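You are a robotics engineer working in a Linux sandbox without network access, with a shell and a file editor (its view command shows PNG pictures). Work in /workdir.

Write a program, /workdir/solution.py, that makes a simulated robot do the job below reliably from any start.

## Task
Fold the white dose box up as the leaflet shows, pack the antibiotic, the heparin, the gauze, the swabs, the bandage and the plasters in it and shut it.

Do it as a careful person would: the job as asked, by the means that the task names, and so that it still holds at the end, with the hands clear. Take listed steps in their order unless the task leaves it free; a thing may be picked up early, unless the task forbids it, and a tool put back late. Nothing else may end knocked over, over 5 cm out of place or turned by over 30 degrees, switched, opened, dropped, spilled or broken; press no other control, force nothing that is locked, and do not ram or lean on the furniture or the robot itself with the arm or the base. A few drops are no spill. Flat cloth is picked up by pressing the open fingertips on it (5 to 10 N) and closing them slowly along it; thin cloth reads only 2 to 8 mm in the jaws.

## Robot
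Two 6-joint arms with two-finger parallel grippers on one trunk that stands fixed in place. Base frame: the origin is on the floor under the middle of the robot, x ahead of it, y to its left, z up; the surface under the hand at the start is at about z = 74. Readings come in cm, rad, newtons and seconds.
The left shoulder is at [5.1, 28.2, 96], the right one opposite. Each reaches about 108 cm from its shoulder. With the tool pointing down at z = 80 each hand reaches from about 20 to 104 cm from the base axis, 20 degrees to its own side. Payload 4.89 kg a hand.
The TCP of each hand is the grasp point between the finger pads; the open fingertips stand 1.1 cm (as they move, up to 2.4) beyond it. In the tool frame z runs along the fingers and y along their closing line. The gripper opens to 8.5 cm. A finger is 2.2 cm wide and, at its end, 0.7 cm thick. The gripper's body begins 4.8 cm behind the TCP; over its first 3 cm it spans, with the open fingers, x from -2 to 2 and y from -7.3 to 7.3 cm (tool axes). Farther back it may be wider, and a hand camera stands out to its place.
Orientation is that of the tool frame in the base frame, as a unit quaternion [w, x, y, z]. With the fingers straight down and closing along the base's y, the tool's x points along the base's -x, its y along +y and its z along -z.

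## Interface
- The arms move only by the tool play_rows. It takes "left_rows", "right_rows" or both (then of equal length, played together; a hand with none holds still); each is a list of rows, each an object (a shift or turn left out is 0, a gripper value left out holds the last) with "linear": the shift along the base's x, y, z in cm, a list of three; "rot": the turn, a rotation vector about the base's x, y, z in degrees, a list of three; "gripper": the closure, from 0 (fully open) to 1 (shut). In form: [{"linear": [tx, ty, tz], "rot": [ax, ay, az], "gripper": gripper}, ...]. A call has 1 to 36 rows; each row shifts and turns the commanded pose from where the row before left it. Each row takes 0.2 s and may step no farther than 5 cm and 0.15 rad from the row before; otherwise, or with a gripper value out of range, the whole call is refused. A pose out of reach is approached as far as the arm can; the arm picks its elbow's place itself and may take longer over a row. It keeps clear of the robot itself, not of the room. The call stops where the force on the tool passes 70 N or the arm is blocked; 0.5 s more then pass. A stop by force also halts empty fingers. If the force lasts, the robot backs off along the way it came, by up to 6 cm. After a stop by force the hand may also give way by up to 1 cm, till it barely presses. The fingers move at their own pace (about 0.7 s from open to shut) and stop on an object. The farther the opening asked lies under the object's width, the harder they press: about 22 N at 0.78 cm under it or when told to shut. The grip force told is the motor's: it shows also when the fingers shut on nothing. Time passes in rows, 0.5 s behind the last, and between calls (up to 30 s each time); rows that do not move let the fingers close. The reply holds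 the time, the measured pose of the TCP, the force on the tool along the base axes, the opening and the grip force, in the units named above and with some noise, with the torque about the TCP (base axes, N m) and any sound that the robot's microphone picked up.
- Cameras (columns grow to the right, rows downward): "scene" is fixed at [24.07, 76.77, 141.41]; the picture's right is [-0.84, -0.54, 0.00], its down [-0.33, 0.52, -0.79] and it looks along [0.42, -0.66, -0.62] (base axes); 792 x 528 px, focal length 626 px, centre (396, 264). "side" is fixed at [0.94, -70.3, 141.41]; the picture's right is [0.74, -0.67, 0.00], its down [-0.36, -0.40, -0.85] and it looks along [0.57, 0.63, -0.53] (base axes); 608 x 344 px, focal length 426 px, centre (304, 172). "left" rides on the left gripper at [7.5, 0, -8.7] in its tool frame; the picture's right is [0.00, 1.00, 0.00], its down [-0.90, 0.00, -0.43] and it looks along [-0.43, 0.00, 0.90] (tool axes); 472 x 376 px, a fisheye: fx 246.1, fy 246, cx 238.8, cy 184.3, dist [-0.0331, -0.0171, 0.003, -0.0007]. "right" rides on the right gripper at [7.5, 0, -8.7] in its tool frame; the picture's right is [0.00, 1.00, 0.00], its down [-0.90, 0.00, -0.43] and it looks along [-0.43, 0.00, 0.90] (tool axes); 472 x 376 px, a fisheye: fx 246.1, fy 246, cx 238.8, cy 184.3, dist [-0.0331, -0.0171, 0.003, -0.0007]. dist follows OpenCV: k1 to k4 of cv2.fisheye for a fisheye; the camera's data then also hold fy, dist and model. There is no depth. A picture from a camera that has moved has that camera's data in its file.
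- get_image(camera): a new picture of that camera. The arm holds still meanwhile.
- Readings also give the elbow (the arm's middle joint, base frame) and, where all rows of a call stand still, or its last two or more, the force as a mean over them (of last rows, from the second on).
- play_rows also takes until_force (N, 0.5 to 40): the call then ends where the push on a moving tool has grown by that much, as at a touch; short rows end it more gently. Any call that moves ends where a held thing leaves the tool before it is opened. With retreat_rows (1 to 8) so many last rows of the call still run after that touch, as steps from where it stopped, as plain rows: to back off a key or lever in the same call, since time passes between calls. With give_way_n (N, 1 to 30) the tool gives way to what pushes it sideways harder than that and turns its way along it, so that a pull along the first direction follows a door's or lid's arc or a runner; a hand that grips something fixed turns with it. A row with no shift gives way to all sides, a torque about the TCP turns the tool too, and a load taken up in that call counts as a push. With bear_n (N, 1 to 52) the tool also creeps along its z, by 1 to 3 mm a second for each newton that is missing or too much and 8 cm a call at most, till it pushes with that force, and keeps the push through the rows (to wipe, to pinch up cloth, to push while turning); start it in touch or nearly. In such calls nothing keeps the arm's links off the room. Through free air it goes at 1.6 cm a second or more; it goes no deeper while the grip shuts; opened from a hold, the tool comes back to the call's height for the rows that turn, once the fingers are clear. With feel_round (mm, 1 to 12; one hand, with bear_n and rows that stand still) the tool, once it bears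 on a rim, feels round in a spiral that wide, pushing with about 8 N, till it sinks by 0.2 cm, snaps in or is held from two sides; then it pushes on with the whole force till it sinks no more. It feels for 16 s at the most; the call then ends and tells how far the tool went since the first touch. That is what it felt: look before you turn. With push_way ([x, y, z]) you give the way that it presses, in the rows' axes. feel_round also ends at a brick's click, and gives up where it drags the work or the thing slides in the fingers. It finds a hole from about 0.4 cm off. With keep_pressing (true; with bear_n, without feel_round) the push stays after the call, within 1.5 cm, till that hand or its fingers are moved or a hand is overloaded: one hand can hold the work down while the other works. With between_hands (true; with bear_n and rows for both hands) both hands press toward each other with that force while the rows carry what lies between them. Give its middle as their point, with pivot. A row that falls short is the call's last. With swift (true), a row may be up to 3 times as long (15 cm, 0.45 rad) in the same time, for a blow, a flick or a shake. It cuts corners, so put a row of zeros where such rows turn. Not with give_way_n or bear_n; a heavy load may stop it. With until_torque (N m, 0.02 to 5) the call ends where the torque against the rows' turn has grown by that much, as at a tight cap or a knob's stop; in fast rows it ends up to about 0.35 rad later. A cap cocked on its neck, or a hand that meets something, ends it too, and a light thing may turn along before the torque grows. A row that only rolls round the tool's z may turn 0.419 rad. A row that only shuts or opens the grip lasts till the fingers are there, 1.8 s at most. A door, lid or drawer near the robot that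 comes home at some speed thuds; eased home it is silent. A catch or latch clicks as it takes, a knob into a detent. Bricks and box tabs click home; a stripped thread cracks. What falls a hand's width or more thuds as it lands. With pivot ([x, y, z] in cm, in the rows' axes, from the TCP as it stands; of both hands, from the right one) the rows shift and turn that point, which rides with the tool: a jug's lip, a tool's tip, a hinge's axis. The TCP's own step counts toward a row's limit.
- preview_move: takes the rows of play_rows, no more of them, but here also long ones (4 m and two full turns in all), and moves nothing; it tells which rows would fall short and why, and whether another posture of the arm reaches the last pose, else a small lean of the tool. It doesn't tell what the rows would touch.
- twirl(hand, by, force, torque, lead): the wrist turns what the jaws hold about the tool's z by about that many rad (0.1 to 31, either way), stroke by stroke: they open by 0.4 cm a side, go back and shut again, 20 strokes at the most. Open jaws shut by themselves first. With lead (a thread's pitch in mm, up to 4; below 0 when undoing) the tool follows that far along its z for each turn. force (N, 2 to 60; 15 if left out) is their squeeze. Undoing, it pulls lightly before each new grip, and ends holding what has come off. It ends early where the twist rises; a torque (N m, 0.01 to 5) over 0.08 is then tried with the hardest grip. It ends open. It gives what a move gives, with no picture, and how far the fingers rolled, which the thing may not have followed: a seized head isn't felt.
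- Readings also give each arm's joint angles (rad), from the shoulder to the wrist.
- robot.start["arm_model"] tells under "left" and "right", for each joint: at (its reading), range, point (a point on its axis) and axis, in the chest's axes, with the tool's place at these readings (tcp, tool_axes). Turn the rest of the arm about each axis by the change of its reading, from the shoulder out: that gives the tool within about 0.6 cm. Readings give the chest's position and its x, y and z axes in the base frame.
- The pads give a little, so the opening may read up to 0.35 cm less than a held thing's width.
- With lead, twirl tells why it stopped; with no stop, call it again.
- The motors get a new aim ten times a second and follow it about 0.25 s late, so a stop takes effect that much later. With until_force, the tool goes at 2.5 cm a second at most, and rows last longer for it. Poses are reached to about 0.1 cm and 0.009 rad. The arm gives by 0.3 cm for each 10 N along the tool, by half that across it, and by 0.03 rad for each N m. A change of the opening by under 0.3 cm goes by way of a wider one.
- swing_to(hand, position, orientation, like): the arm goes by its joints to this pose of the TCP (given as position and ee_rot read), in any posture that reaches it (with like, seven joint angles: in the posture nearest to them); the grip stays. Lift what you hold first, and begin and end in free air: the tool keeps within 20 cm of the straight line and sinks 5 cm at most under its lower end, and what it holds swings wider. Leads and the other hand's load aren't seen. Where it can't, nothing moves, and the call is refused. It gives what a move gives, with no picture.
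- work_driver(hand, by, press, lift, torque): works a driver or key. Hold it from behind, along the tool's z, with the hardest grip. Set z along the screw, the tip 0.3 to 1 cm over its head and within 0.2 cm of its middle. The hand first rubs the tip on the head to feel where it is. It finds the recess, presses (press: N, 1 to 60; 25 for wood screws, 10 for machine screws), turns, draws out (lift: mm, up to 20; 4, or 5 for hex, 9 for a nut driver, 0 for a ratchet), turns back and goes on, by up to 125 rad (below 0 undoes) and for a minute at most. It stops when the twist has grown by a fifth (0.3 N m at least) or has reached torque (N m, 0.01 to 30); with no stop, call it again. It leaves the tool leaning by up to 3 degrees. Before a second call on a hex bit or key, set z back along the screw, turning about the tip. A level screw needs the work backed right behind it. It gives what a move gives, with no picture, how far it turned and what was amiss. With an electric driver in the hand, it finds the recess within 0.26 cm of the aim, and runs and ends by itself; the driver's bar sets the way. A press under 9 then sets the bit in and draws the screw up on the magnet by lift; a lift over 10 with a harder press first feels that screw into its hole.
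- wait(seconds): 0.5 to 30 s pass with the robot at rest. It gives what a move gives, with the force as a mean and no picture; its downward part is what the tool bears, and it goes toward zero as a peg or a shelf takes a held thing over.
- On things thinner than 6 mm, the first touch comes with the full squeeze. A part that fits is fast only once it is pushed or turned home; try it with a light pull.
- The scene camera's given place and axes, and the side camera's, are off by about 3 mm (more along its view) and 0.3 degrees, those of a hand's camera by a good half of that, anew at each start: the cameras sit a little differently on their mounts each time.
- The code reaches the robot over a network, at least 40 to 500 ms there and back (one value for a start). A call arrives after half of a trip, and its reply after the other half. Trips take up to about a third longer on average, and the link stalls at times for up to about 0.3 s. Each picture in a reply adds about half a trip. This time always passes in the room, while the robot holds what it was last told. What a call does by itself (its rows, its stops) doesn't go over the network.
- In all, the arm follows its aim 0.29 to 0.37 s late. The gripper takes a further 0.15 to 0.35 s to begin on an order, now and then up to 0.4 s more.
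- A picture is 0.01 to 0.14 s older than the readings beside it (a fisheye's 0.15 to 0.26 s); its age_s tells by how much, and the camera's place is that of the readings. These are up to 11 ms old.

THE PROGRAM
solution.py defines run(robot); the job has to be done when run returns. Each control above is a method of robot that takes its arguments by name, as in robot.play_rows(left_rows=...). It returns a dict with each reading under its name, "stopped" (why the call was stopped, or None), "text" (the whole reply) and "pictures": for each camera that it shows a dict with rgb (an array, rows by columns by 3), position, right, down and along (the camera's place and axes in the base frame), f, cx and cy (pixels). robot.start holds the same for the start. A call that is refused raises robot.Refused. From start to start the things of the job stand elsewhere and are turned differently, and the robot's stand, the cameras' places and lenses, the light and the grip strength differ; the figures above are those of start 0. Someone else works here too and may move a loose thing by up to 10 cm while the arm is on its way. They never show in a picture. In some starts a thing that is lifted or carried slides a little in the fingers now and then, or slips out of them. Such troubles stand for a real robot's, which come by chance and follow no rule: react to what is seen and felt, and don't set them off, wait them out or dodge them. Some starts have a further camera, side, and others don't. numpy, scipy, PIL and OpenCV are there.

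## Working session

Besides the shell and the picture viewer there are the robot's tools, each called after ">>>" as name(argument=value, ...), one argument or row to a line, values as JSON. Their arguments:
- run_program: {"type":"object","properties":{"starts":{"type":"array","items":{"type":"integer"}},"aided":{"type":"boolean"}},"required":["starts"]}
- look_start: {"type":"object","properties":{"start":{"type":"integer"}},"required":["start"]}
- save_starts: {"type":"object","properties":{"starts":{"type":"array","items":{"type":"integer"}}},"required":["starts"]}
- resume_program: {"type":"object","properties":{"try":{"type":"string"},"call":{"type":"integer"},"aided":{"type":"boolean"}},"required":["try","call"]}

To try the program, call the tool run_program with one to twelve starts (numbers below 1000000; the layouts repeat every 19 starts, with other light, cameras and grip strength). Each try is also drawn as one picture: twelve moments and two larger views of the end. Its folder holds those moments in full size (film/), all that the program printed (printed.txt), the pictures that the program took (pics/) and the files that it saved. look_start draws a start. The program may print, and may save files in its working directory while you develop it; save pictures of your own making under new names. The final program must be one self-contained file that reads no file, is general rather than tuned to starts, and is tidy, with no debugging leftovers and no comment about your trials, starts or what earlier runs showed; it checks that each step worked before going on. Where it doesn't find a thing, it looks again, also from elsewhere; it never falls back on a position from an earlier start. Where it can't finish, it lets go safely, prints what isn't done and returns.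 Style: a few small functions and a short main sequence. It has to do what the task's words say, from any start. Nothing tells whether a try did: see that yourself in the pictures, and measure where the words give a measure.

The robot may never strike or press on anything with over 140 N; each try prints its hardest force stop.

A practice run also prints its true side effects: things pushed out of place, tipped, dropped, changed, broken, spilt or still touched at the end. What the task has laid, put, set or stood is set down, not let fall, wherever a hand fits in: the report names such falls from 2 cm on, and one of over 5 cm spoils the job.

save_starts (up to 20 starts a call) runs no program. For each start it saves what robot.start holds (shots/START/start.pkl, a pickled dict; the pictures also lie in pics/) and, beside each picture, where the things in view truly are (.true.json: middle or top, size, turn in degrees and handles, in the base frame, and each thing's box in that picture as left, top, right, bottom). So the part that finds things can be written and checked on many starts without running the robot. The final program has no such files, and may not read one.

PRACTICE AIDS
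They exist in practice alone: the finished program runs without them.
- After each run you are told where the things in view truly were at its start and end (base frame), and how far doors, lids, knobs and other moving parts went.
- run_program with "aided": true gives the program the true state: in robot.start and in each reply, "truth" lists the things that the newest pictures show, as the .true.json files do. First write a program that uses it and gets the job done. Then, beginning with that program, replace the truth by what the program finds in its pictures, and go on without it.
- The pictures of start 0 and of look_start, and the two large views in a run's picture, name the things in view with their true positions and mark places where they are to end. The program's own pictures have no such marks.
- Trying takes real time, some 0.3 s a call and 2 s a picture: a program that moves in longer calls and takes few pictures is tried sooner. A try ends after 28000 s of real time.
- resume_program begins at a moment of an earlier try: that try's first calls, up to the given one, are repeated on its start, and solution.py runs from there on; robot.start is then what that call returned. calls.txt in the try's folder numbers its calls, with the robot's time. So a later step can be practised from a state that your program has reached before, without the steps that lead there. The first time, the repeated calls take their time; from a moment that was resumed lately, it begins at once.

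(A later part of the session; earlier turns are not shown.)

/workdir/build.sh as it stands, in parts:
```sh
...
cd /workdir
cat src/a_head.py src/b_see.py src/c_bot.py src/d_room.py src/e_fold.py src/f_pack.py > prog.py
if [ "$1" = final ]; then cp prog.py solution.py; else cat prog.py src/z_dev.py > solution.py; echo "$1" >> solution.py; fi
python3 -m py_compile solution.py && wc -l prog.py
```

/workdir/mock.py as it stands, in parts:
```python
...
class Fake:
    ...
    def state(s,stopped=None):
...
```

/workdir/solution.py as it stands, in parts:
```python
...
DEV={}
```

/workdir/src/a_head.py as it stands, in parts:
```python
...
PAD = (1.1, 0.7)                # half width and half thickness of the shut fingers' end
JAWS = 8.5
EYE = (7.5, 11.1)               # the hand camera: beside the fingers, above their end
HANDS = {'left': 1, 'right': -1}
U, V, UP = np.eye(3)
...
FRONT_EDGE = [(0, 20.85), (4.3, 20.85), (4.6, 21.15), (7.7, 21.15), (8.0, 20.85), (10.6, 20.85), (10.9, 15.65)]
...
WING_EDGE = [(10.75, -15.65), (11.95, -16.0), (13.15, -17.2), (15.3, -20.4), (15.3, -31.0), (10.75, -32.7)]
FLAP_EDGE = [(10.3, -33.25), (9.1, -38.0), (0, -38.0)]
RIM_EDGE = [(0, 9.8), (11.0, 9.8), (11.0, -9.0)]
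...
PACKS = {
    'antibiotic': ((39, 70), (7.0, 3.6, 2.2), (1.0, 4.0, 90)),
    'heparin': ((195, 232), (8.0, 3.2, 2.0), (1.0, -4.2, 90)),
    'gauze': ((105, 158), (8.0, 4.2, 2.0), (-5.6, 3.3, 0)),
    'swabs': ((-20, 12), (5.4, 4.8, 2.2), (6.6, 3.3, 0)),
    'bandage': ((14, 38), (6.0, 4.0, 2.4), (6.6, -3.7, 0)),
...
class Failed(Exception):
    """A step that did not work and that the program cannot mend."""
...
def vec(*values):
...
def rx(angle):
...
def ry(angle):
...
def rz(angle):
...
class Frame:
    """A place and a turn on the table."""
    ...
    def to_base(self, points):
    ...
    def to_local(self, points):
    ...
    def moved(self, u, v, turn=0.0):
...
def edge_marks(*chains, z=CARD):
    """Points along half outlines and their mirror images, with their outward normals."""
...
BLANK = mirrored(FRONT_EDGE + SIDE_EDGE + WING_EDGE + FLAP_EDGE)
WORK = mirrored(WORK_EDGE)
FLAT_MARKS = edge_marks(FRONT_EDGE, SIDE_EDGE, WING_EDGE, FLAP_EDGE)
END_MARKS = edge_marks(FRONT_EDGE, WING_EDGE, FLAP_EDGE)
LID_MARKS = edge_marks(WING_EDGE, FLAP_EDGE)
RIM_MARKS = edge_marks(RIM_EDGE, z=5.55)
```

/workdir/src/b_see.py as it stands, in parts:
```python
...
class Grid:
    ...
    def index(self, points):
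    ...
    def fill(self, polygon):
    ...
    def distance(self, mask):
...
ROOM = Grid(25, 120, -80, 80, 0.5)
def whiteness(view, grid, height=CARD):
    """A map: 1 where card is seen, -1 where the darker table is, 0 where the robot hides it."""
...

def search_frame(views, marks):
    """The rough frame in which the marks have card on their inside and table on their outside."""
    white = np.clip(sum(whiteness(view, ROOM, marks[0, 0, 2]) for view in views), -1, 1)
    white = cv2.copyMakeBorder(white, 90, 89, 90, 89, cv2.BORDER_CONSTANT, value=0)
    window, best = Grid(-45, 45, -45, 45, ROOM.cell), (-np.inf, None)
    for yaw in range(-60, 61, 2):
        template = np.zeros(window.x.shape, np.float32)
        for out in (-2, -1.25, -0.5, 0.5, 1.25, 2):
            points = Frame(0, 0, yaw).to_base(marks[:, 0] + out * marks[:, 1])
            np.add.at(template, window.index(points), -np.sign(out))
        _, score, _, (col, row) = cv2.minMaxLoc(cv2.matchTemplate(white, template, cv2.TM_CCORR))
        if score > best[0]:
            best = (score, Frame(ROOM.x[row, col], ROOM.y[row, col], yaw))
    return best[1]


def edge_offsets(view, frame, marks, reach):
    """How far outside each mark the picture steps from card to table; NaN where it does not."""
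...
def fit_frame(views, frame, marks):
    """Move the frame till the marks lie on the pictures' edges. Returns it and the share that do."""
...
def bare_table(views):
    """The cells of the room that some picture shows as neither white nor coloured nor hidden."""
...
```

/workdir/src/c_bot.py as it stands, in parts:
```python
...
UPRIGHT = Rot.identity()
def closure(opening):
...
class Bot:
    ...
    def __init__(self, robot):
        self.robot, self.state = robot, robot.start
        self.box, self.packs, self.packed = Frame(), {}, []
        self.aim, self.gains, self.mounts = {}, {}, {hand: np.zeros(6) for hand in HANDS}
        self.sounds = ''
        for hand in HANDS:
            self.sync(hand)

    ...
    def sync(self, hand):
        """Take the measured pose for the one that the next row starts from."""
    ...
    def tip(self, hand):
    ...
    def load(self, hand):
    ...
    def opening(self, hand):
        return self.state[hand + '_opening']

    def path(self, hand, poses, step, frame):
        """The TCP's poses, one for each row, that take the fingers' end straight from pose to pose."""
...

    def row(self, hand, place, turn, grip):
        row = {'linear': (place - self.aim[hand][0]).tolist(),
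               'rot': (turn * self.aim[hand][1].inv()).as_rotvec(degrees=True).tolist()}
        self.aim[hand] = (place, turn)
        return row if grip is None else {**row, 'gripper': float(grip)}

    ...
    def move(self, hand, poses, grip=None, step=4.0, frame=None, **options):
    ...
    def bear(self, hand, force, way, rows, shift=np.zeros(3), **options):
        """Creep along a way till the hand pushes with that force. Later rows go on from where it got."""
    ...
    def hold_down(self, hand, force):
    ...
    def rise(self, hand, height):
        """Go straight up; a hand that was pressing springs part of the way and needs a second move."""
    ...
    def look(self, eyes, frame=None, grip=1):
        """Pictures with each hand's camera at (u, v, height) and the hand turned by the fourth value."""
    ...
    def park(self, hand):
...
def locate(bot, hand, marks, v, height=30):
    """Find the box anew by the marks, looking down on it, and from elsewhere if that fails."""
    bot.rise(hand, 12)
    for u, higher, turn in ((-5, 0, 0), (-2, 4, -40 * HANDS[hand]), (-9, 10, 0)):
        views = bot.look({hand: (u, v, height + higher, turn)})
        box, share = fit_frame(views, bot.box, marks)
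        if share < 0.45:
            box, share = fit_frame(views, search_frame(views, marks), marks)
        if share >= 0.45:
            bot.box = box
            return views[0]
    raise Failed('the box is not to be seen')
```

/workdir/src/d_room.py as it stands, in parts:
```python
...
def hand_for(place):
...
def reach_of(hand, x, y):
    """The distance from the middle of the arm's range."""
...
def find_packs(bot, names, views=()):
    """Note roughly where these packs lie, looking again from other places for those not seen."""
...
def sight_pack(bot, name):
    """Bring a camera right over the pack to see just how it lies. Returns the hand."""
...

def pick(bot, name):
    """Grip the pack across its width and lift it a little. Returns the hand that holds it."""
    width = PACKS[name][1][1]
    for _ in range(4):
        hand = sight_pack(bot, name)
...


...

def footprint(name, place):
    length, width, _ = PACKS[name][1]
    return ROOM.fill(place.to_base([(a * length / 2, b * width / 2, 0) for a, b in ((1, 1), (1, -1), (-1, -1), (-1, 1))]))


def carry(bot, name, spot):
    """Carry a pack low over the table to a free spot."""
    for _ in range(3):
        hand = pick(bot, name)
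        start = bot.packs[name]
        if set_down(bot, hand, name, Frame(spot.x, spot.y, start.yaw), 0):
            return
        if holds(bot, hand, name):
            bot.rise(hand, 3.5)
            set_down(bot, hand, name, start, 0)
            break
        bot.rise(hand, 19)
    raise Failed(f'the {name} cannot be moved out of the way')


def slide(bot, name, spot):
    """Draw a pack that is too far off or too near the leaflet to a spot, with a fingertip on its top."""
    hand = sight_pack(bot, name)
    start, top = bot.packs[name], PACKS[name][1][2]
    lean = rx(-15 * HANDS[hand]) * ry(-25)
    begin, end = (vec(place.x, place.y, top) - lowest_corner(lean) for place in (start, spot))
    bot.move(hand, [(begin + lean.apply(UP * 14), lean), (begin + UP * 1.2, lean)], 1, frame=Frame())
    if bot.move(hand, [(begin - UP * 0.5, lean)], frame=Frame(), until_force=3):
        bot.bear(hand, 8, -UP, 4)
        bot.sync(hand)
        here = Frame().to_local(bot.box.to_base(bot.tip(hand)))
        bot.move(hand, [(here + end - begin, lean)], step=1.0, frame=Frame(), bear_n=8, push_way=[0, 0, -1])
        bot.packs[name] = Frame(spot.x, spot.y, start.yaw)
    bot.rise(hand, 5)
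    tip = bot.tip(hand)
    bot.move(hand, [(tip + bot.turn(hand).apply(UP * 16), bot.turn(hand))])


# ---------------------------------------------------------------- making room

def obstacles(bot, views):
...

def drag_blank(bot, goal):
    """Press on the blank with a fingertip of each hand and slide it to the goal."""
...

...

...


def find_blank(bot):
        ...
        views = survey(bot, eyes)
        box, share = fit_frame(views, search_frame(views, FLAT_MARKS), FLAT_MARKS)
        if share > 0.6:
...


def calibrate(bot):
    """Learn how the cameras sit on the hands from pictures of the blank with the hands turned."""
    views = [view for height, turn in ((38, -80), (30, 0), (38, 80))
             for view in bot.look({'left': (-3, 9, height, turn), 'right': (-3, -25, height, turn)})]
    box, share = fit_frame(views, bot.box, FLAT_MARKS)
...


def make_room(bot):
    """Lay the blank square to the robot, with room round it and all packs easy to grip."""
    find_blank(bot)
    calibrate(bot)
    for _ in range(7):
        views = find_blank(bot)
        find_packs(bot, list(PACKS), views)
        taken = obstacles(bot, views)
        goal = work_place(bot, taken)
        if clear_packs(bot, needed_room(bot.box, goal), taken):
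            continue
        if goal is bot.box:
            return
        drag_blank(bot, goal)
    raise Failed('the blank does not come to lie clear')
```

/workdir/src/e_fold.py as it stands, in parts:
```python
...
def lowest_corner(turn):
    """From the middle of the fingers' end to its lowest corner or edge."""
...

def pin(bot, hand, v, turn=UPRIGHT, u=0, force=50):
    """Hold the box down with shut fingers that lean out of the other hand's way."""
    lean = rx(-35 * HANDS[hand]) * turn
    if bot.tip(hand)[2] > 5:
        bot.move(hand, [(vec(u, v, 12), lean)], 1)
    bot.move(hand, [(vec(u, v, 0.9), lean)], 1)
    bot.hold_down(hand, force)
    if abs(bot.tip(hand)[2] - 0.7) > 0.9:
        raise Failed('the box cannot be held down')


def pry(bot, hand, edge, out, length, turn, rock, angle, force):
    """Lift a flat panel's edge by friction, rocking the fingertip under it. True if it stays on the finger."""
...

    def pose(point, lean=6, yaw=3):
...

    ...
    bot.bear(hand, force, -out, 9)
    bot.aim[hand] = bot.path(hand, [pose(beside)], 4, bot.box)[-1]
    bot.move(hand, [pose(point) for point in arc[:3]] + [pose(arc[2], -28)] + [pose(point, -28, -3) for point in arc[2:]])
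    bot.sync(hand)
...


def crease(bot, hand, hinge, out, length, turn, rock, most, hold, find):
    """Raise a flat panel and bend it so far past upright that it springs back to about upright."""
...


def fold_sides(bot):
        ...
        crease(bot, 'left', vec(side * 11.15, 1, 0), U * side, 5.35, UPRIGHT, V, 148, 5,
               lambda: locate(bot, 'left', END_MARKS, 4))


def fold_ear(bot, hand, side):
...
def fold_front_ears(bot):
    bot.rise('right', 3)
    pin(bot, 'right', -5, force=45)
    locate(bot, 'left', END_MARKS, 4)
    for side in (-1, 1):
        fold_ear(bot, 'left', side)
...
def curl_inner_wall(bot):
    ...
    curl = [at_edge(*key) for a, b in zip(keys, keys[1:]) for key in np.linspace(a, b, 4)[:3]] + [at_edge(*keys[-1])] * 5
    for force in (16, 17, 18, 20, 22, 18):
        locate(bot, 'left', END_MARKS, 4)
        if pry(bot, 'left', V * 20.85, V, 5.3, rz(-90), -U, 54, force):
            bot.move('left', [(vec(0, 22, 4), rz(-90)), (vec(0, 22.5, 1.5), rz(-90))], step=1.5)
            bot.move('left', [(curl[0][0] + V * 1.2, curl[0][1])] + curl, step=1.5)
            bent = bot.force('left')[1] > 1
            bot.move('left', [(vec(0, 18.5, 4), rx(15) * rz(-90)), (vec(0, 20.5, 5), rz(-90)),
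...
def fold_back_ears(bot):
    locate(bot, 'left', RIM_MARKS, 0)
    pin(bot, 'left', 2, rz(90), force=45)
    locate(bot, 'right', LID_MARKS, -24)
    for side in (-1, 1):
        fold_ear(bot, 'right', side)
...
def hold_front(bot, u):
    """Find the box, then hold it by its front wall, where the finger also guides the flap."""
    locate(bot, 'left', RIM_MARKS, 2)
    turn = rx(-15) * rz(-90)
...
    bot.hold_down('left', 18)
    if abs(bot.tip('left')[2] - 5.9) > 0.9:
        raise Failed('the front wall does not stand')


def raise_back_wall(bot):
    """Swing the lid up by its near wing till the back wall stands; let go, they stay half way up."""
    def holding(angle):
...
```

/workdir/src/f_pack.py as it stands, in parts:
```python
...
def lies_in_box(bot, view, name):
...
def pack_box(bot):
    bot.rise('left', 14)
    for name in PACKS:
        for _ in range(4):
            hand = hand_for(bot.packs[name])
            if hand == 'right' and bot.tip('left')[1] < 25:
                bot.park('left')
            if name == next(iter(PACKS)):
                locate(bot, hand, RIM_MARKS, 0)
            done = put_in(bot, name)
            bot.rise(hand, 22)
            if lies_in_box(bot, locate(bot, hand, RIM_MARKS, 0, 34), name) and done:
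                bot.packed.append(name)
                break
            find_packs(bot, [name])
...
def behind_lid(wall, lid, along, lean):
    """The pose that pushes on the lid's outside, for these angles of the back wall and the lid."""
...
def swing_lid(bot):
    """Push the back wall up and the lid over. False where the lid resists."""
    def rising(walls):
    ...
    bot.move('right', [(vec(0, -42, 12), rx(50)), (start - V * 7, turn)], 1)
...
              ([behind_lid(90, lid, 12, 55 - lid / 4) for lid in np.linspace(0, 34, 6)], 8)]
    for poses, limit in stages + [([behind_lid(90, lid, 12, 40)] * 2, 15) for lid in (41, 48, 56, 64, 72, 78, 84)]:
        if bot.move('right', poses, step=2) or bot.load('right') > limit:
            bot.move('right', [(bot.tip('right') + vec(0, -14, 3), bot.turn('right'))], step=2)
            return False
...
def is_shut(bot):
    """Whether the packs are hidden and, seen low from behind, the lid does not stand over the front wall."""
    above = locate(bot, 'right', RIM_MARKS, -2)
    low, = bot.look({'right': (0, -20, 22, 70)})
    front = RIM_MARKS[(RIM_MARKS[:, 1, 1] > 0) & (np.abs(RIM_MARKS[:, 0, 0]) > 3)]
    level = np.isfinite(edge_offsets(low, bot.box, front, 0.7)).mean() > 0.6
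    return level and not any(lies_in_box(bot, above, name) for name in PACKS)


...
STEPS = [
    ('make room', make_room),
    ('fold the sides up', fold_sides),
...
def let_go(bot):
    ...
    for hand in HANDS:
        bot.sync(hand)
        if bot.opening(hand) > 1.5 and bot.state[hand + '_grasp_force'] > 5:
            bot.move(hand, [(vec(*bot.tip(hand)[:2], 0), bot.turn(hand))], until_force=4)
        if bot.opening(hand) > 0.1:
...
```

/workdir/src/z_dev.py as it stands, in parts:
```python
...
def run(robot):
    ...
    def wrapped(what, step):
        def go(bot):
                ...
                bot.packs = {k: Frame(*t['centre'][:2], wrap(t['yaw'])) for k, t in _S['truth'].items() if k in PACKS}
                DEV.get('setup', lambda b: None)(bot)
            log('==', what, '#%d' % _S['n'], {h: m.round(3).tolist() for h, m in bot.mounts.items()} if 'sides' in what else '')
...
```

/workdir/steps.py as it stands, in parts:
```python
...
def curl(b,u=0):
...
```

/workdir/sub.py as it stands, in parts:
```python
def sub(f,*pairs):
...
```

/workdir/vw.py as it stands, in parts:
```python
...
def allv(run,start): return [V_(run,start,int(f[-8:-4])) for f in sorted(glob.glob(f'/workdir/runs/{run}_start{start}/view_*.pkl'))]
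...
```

View /workdir/v/a.png

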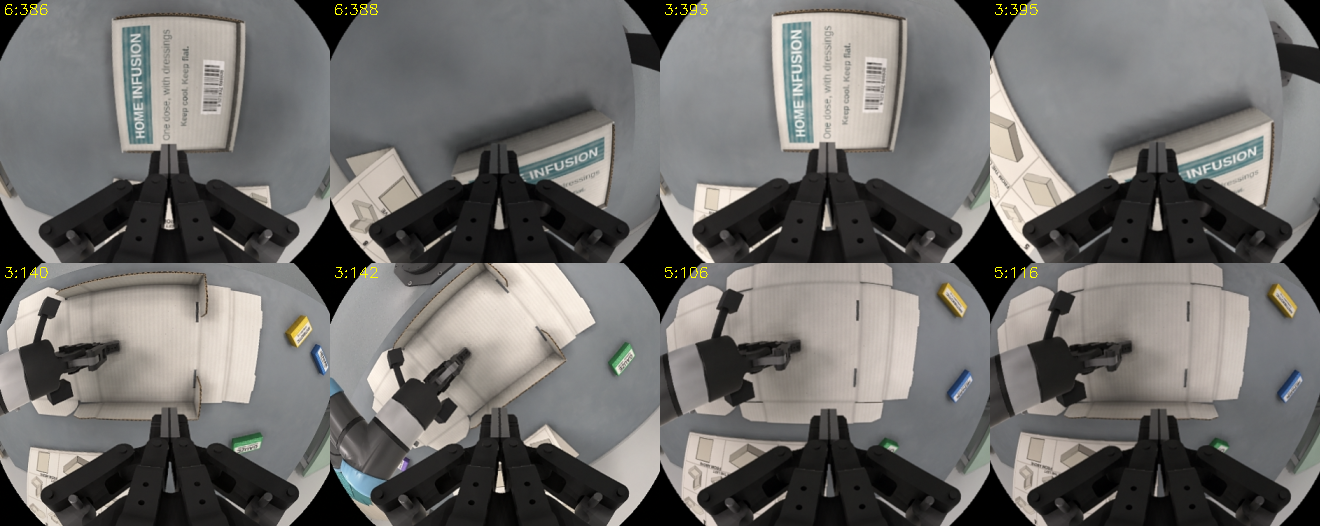

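```bash
cd /workdir && python3 - <<'E'
from sub import sub
sub('a_head.py',("END_MARKS = edge_marks(FRONT_EDGE, WING_EDGE, FLAP_EDGE)","END_MARKS = edge_marks(FRONT_EDGE, WING_EDGE[:4])"))
sub('b_see.py',
('''def search_frame(views, marks):
    """The rough frame in which the marks have card on their inside and table on their outside."""
''','''def search_frame(views, marks, near, radius):
    """The rough frame, near another, in which the marks have card on their inside and table on their outside."""
'''),
('''    for yaw in range(-60, 61, 2):
''','''    within = (np.hypot(ROOM.x - near.x, ROOM.y - near.y) < radius).astype(np.uint8)
    for yaw in near.yaw + np.arange(-50, 51, 2):
'''),
("cv2.TM_CCORR))","cv2.TM_CCORR), within)"))
sub('c_bot.py',("search_frame(views, marks), marks)","search_frame(views, marks, bot.box, 14), marks)"),
('''        self.box, self.packs, self.packed = Frame(), {}, []
''','''        self.box, self.packs, self.leaflet, self.table = Frame(65, 0), {}, None, None
'''))
sub('f_pack.py',("                bot.packed.append(name)\n",""))
s=open('src/d_room.py').read()
a=s.index('def pick(bot'); b=s.index('def drag_blank')
s=s[:a]+'''def footprint(name, place):
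    length, width, _ = PACKS[name][1]
    return ROOM.fill(place.to_base([(a * length / 2, b * width / 2, 0) for a, b in ((1, 1), (1, -1), (-1, -1), (-1, 1))]))


def clear_of_packs(bot, name):
    """A map of the distance to the nearest other pack."""
    return ROOM.distance(np.any([footprint(other, place) for other, place in bot.packs.items() if other != name], axis=0))


def grippable(bot, name, x, y, margin):
    """Where the pack, turned as it is, would be within reach, clear of the leaflet and open to the fingers."""
    place, others = bot.packs[name], clear_of_packs(bot, name)
    spots, across = np.stack([x, y], axis=-1), place.turn.apply(V)[:2] * (PACKS[name][1][1] / 2 + 1.2)
    return ((reach_of(hand_for(place), x, y) < 89 - 3 * margin)
            & (ROOM.distance(bot.leaflet)[ROOM.index(spots)] > 10.5 + margin)
            & (np.minimum(others[ROOM.index(spots + across)], others[ROOM.index(spots - across)]) > 1.2 + margin))


def free_spot(bot, name, room, sliding):
    """The nearest spot outside the room where the pack is easy to grip; if it slides, by a clear path."""
    start = bot.packs[name]
    side, others = HANDS[hand_for(start)], clear_of_packs(bot, name)
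    beyond = np.maximum(0, ROOM.y * side - (ROOM.y[bot.table] * side).max())
    good = ((ROOM.distance(room) > 5) & (others > 6) & grippable(bot, name, ROOM.x, ROOM.y, 1.5)
            & (ROOM.x >= ROOM.x[bot.table].min()) & (beyond < 7) & (ROOM.y * side > 0))
    cost = np.hypot(ROOM.x - start.x, ROOM.y - start.y) + 2 * beyond
    blocked = np.minimum(np.minimum(others, ROOM.distance(room)) + 1.5, ROOM.distance(bot.leaflet))
    for x, y in np.c_[ROOM.x[good], ROOM.y[good]][np.argsort(cost[good])]:
        way = blocked[ROOM.index(np.linspace((start.x, start.y), (x, y), 20))]
        if not sliding or way.min() >= min(5, way[0] - 0.3):
            return Frame(x, y, start.yaw)
    raise Failed(f'there is no free spot for the {name}')


def slide(bot, hand, name):
    """Draw a pack that cannot be gripped where it lies to a better spot, with a fingertip on its top."""
    start, spot = bot.packs[name], free_spot(bot, name, ROOM.fill(bot.box.to_base(BLANK)), True)
    lean, shift = rx(-15 * HANDS[hand]) * ry(-25), spot.origin - start.origin
    begin = vec(start.x, start.y, PACKS[name][1][2]) - lowest_corner(lean) - 0.7 * shift / np.linalg.norm(shift)
    bot.move(hand, [(begin + lean.apply(UP * 14), lean), (begin + UP * 1.2, lean)], 1, frame=Frame())
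    if bot.move(hand, [(begin - UP * 0.5, lean)], frame=Frame(), until_force=3):
        bot.bear(hand, 7, -UP, 4)
        bot.bear(hand, 7, -UP, min(36, int(np.linalg.norm(shift)) + 2), bot.box.turn.inv().apply(shift))
        bot.packs[name] = spot
    bot.rise(hand, 5)
    bot.move(hand, [(bot.tip(hand) + bot.turn(hand).apply(UP * 16), bot.turn(hand))])


def holds(bot, hand, name):
    return bot.state[hand + '_grasp_force'] > 2.5 and abs(bot.opening(hand) - PACKS[name][1][1]) < 0.6


def release(bot, hand, opening):
    bot.move(hand, [(bot.tip(hand), bot.turn(hand))] * 2, closure(opening))
    bot.rise(hand, 21)


def pick(bot, name):
    """Grip the pack lightly across its width and lift it a little. Returns the hand that holds it."""
    width = PACKS[name][1][1]
    for _ in range(9):
        hand = sight_pack(bot, name)
        place = bot.packs[name]
        if not grippable(bot, name, place.x, place.y, 0):
            slide(bot, hand, name)
            continue
        bot.move(hand, [(UP * 14, UPRIGHT), (UP * 3.4, UPRIGHT)], closure(width + 1.6), frame=place)
        if not bot.move(hand, [(UP * 0.25, UPRIGHT)], frame=place, until_force=5):
            bot.move(hand, [(UP * 0.25, UPRIGHT)] * 4, closure(width - 0.4), frame=place)
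            bot.move(hand, [(UP * 3.5, UPRIGHT)], step=1.5, frame=place)
            if holds(bot, hand, name):
                return hand
            bot.move(hand, [(UP * 0.5, UPRIGHT)], frame=place, until_force=4)
        release(bot, hand, bot.opening(hand) + 1.1)
    raise Failed(f'the {name} cannot be gripped')


def set_down(bot, hand, name, place, floor):
    """Lower the held pack till it bears and let go. False if it was lost or met no floor there."""
    bot.move(hand, [(UP * (floor + 3.2), UPRIGHT)], frame=place)
    touched = holds(bot, hand, name) and bot.move(hand, [(UP * (floor - 0.7), UPRIGHT)], step=0.4, frame=place, until_force=3)
    if not touched or not holds(bot, hand, name):
        return False
    release(bot, hand, bot.opening(hand) + 1.1)
    bot.packs[name] = place
    return True


# ---------------------------------------------------------------- making room

def carry_aside(bot, name, room):
    """Carry a pack low over the table to a spot outside the room."""
    hand = pick(bot, name)
    start = bot.packs[name]
    if not set_down(bot, hand, name, free_spot(bot, name, room, False), 0) and holds(bot, hand, name):
        bot.rise(hand, 3.5)
        set_down(bot, hand, name, start, 0)
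    bot.rise(hand, 21)


def find_leaflet(bot, views):
    """The cells taken by the leaflet, which stands beyond the blank, and those behind it."""
    known = ROOM.distance(ROOM.fill(bot.box.to_base(BLANK))) < 1.2
    for name, place in bot.packs.items():
        known |= ROOM.distance(footprint(name, place)) < 2
    white = np.any([whiteness(view, ROOM, 0) > 0 for view in views], axis=0)
    taken = white & ~bare_table(views) & ~known & (ROOM.x > bot.box.x + 8) & (np.abs(ROOM.y) < 50)
    return np.maximum.accumulate(cv2.morphologyEx(taken.astype(np.uint8), cv2.MORPH_OPEN, np.ones((3, 3))) > 0)


def between(start, end, share):
    return Frame(*(a + (b - a) * share for a, b in ((start.x, end.x), (start.y, end.y), (start.yaw, end.yaw))))


def needed_room(start, end):
    """The cells that the blank sweeps on its way, and those that the folding takes at its end."""
    swept = np.any([ROOM.fill(between(start, end, share).to_base(BLANK)) for share in np.linspace(0, 1, 8)], axis=0)
    return (ROOM.distance(swept) < 1) | ROOM.fill(end.to_base(WORK))


def in_the_way(bot, room):
    return [name for name, place in bot.packs.items() if (footprint(name, place) & room).any()]


def suits(bot, place):
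    """Whether both hands reach all of the box at this place, clear of the leaflet."""
    return (abs(place.yaw) < 3 and -1.5 < place.y < 13.5
            and reach_of('left', *place.to_base((18.3, 1, 0))[:2]) < 90.3
            and reach_of('right', *place.to_base((7.5, 3.3, 0))[:2]) < 88
            and not (ROOM.fill(place.to_base(WORK)) & bot.leaflet).any())


def work_place(bot):
    """Where to fold: square to the robot, near where the blank lies, with few packs in the way."""
    if suits(bot, bot.box):
        return bot.box
    middle, options = bot.box.moved(0, -8), []
    for y in range(0, 13, 2):
        place = next((Frame(x, y) for x in np.arange(middle.x, 48, -0.5) if suits(bot, Frame(x + 1, y))), None)
        if place:
            crowd = len(in_the_way(bot, needed_room(bot.box, place)))
            options.append((8 * crowd + 4 * (middle.x - place.x) + abs(y - 8 - middle.y) / 2, y, place))
    if not options:
        raise Failed('there is no room to fold in')
    return min(options)[2]


'''+s[b:]
a=s.index('def make_room')
s=s[:a]+'''def make_room(bot):
    """Lay the blank square to the robot, with no pack where the fingers have to go."""
    for _ in range(10):
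        views = find_blank(bot)
        find_packs(bot, list(PACKS), views)
        bot.leaflet = find_leaflet(bot, views)
        if bot.table is None:
            bot.table = ROOM.fill([place.origin for place in (*bot.packs.values(), bot.box.moved(-6, 0))])
        goal = work_place(bot)
        room = needed_room(bot.box, goal)
        crowd = in_the_way(bot, room)
        for name in sorted(crowd, key=lambda name: bot.packs[name].x):
            carry_aside(bot, name, room)
        if not crowd and goal is bot.box:
            return
        if not crowd:
            drag_blank(bot, goal)
    raise Failed('the blank does not come to lie clear')


'''
s=s.replace("search_frame(views, FLAT_MARKS)","search_frame(views, FLAT_MARKS, bot.box, 40)")
s=s.replace('''with the hands turned."""
''','''with the hands turned."""
    find_blank(bot)
''')
open('src/d_room.py','w').write(s)
sub('f_pack.py',("    ('make room', make_room),","    ('find the blank', calibrate),\n    ('make room', make_room),"))
sub('e_fold.py',
('''def pin(bot, hand, v, turn=UPRIGHT, u=0, force=50):
    """Hold the box down with shut fingers that lean out of the other hand's way."""
    lean = rx(-35 * HANDS[hand]) * turn
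    if bot.tip(hand)[2] > 5:
        bot.move(hand, [(vec(u, v, 12), lean)], 1)
    bot.move(hand, [(vec(u, v, 0.9), lean)], 1)
    bot.hold_down(hand, force)
    if abs(bot.tip(hand)[2] - 0.7) > 0.9:
        raise Failed('the box cannot be held down')
''','''def pin(bot, hand, v, find, turn=UPRIGHT, force=50):
    """Hold the box down with shut fingers that lean out of the other hand's way; then find it with that hand."""
    lean = rx(-35 * HANDS[hand]) * turn
    for _ in range(3):
        bot.rise(hand, 12)
        bot.move(hand, [(vec(0, v, 12), lean), (vec(0, v, 7), lean)], 1)
        if not bot.move(hand, [(vec(0, v, 1.1), lean)], until_force=6):
            bot.hold_down(hand, force)
        find()
        if np.hypot(*(bot.tip(hand)[:2] - (0, v))) < 1.5 and bot.load(hand) > force / 2:
            return
    raise Failed('the box cannot be held down')
'''),
("hold, find):","hold):"),("        find()\n        if pry(","        if pry("),
('''    bot.park('left')
    pin(bot, 'right', -1)
    for side in (1, -1):
        crease(bot, 'left', vec(side * 11.15, 1, 0), U * side, 5.35, UPRIGHT, V, 148, 5,
               lambda: locate(bot, 'left', END_MARKS, 4))
''','''    def find():
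        locate(bot, 'left', END_MARKS, 4)

    for _ in range(3):
        bot.park('left')
        place = bot.box
        pin(bot, 'right', -1, find)
        if np.abs(bot.box.to_base(BLANK) - place.to_base(BLANK)).max() < 1.5:
            break
        make_room(bot)
    else:
        raise Failed('the blank does not stay in its place')
    for side in (1, -1):
        crease(bot, 'left', vec(side * 11.15, 1, 0), U * side, 5.35, UPRIGHT, V, 148, 5)
        find()
'''),
('''    bot.rise('right', 3)
    pin(bot, 'right', -5, force=45)
    locate(bot, 'left', END_MARKS, 4)
''','''    bot.park('left')
    pin(bot, 'right', -5, lambda: locate(bot, 'left', END_MARKS, 4), force=45)
'''),
('''    for force in (16, 17, 18, 20, 22, 18):
        locate(bot, 'left', END_MARKS, 4)
''','''    locate(bot, 'left', END_MARKS, 4)
    for force in (16, 17, 18, 20, 22, 18):
'''),
('''(vec(0, 22.5, 1.5), rz(-90))], step=1.5)
            bot.move('left', [(curl[0][0] + V * 1.2, curl[0][1])] + curl, step=1.5)
''','''(vec(0, 22.5, 1.5), rz(-90)),
                              (curl[0][0] + V * 0.8, curl[0][1])], step=1.5)
            bot.bear('left', 6, -V, 7)
            bot.assume('left', curl[0])
            bot.move('left', curl, step=1.5)
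'''),
("    bot.aim[hand] = bot.path(hand, [pose(beside)], 4, bot.box)[-1]\n","    bot.assume(hand, pose(beside))\n"),
('''    bot.sync(hand)
    bot.aim[hand] = (bot.aim[hand][0] - 0.02 * bot.box.turn.apply(bot.force(hand)), bot.aim[hand][1])
''','''    bot.sync(hand)
    bot.assume(hand, (bot.tip(hand) - GIVE * bot.force(hand), bot.turn(hand)))
'''),
('''    pin(bot, 'left', 2, rz(90), force=45)
    locate(bot, 'right', LID_MARKS, -24)
''','''    pin(bot, 'left', 2, lambda: locate(bot, 'right', LID_MARKS, -24), rz(90), 45)
'''),
('''    bot.rise('left', 14)
    pin(bot, 'left', -26)
    marks = LID_MARKS
    for side in (1, -1):
        crease(bot, 'right', vec(side * 10.75, -26, 0), U * side, 4.55, UPRIGHT, -V, 172, 3,
               lambda: locate(bot, 'right', marks, -35, 26))
        bot.move('right', [(vec(side * 12, -36, 12), rx(28))])
        marks = marks[marks[:, 0, 0] * side < 10.5]
    bot.rise('left', 3)
    pin(bot, 'left', -19)
    crease(bot, 'right', V * -33.25, -V, 4.75, rz(90), -U, 136, 3, lambda: locate(bot, 'right', marks, -35, 26))
''','''    pin(bot, 'left', -26, lambda: locate(bot, 'right', LID_MARKS, -35, 26))
    for side in (1, -1):
        crease(bot, 'right', vec(side * 10.75, -26, 0), U * side, 4.55, UPRIGHT, -V, 172, 3)
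        bot.move('right', [(vec(side * 12, -36, 12), rx(28))])
        if side > 0:
            locate(bot, 'right', LID_MARKS[LID_MARKS[:, 0, 0] < 10.5], -35, 26)
    pin(bot, 'left', -19, lambda: locate(bot, 'right', edge_marks(FLAP_EDGE), -35, 26))
    crease(bot, 'right', V * -33.25, -V, 4.75, rz(90), -U, 136, 3)
'''),
('''    locate(bot, 'left', RIM_MARKS, 2)
    turn = rx(-15) * rz(-90)
    bot.move('left', [(vec(u, v, z), turn) for v, z in ((14, 16), (13, 7), (9.5, 6.6))], 1)
    bot.hold_down('left', 18)
    if abs(bot.tip('left')[2] - 5.9) > 0.9:
        raise Failed('the front wall does not stand')
''','''    turn = rx(-15) * rz(-90)
    for _ in range(3):
        locate(bot, 'left', RIM_MARKS, 2)
        bot.move('left', [(vec(u, v, z), turn) for v, z in ((14, 16), (13, 7), (9.5, 6.6))], 1)
        bot.hold_down('left', 18)
        if abs(bot.tip('left')[2] - 5.7) < 0.7 and bot.load('left') > 10:
            return
    raise Failed('the front wall cannot be held')
'''),
)
sub('c_bot.py',('''    def row(self''','''    def assume(self, hand, pose):
        """Let the next rows go on as if the hand had been sent to this pose."""
        self.aim[hand] = self.path(hand, [pose], 4, self.box)[-1]

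    def row(self'''))
sub('a_head.py',("JAWS = 8.5\n","JAWS = 8.5\nGIVE = 0.02                     # how far an arm yields to each newton\n"))
sub('f_pack.py',
('''    stages = [(rising(np.linspace(14, 50, 8)), 3), (rising(np.linspace(55, 91, 8)), 8),
              ([behind_lid(90, lid, 12, 55 - lid / 4) for lid in np.linspace(0, 34, 6)], 8)]
    for poses, limit in stages + [([behind_lid(90, lid, 12, 40)] * 2, 15) for lid in (41, 48, 56, 64, 72, 78, 84)]:
        if bot.move('right', poses, step=2) or bot.load('right') > limit:
''','''    stages = [rising(np.linspace(14, 40, 6)), rising(np.linspace(45, 91, 10)),
              [behind_lid(90, lid, 12, 55 - lid / 4) for lid in np.linspace(0, 34, 6)]]
    for poses in stages + [[behind_lid(90, lid, 12, 40)] * 2 for lid in (41, 48, 56, 64, 72, 78, 84)]:
        if bot.move('right', poses, step=2) or bot.load('right') > 15 or bot.force('left')[2] < 6:
'''),
("False where the lid resists.","False where the lid resists or the box gets away."),
('''    above = locate(bot, 'right', RIM_MARKS, -2)
    low, = bot.look({'right': (0, -20, 22, 70)})
    front = RIM_MARKS[(RIM_MARKS[:, 1, 1] > 0) & (np.abs(RIM_MARKS[:, 0, 0]) > 3)]
    level = np.isfinite(edge_offsets(low, bot.box, front, 0.7)).mean() > 0.6
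    return level and not any(lies_in_box(bot, above, name) for name in PACKS)
''','''    view, = bot.look({'right': (-3, -13, 26, 0)})
    level = np.isfinite(edge_offsets(view, bot.box, edge_marks(RIM_EDGE[:2], z=5.55), 0.6)).mean() > 0.6
    return level and not any(lies_in_box(bot, view, name) for name in PACKS)
'''),
("bot.state[hand + '_grasp_force'] > 5","bot.state[hand + '_grasp_force'] > 2.5"))
sub('z_dev.py',("""o{L[h + '_opening']:.2f}\"""","""o{L[h + '_opening']:.2f}" + (' g%.0f' % L[h + '_grasp_force'] if L[h + '_opening'] > 1 and L[h + '_grasp_force'] > 1 else '')"""),
("                DEV.get('setup'","                bot.leaflet = ROOM.x > 118; bot.table = ROOM.fill([p.origin for p in bot.packs.values()] + [bot.box.origin])\n                DEV.get('setup'"))
E
./build.sh "DEV={}"; cat > t9.py <<'E'
# refit the saved locate views with present marks
from vw import *
for s in map(int,sys.argv[2:]):
    o=[]
    for v in allv(sys.argv[1],s):
        c=v.d['caller']
        if 'locate' in c and v.hand=='left' and any(k in ' '.join(c) for k in('fold_sides','front_ears','curl')) and v.d['true']:
            F,q=fit_frame([v],Frame(*v.d['box']),END_MARKS); T=Frame(*v.d['true'])
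            o.append('%d q%.2f(%.1f %.1f %.1f)'%(v.n,q,*T.to_local(F.origin)[:2],F.yaw-T.yaw))
    print(s,*o)
E
python3 t9.py 045 1 2 3 5 6
```

```text
1100 prog.py
1 82 q0.94(0.1 0.1 -0.1) 92 q0.90(0.0 0.0 -0.1) 106 q0.96(0.1 0.0 0.1) 114 q0.96(0.1 0.0 0.1)
2 103 q0.94(-0.1 0.1 0.1) 113 q0.94(-0.1 0.0 0.2) 128 q0.94(-0.0 0.1 0.2) 136 q0.94(-0.1 0.1 0.1)
3 98 q0.96(0.2 0.0 -0.1) 108 q0.94(-0.1 0.0 -0.1) 122 q0.96(0.0 0.0 0.0) 130 q0.96(0.0 0.0 -0.1) 140 q0.69(-0.3 0.8 -0.2) 142 q0.58(0.1 0.6 -0.7)
5 106 q0.92(-0.0 -0.1 -0.2) 116 q0.92(-0.0 -0.1 -0.0) 130 q0.96(0.1 -0.1 0.1) 139 q0.94(0.1 -0.1 0.1)
6 84 q0.94(-0.1 0.1 0.3) 94 q0.94(-0.2 0.0 0.1) 108 q0.96(-0.2 0.1 0.1) 117 q0.96(-0.0 0.1 0.0)
```

```bash
cd /workdir && ls && wc -l src/*.py
```

```text
L.sh
S.sh
__pycache__
build.sh
dev.py
exp.py
k2.py
k3.py
k4.py
k5.py
k6.py
kin.py
last.sh
lib.py
m2.py
maps.py
mock.py
mont.py
pics
prog.py
runs
shots
solution.py
src
start0
steps.py
sub.py
t1.py
t2.py
t3.py
t4.py
t5.py
t6.py
t7.py
t8.py
t9.py
v
vw.py
  115 src/a_head.py
  182 src/b_see.py
  140 src/c_bot.py
  263 src/d_room.py
  276 src/e_fold.py
  124 src/f_pack.py
   82 src/z_dev.py
 1182 total
```

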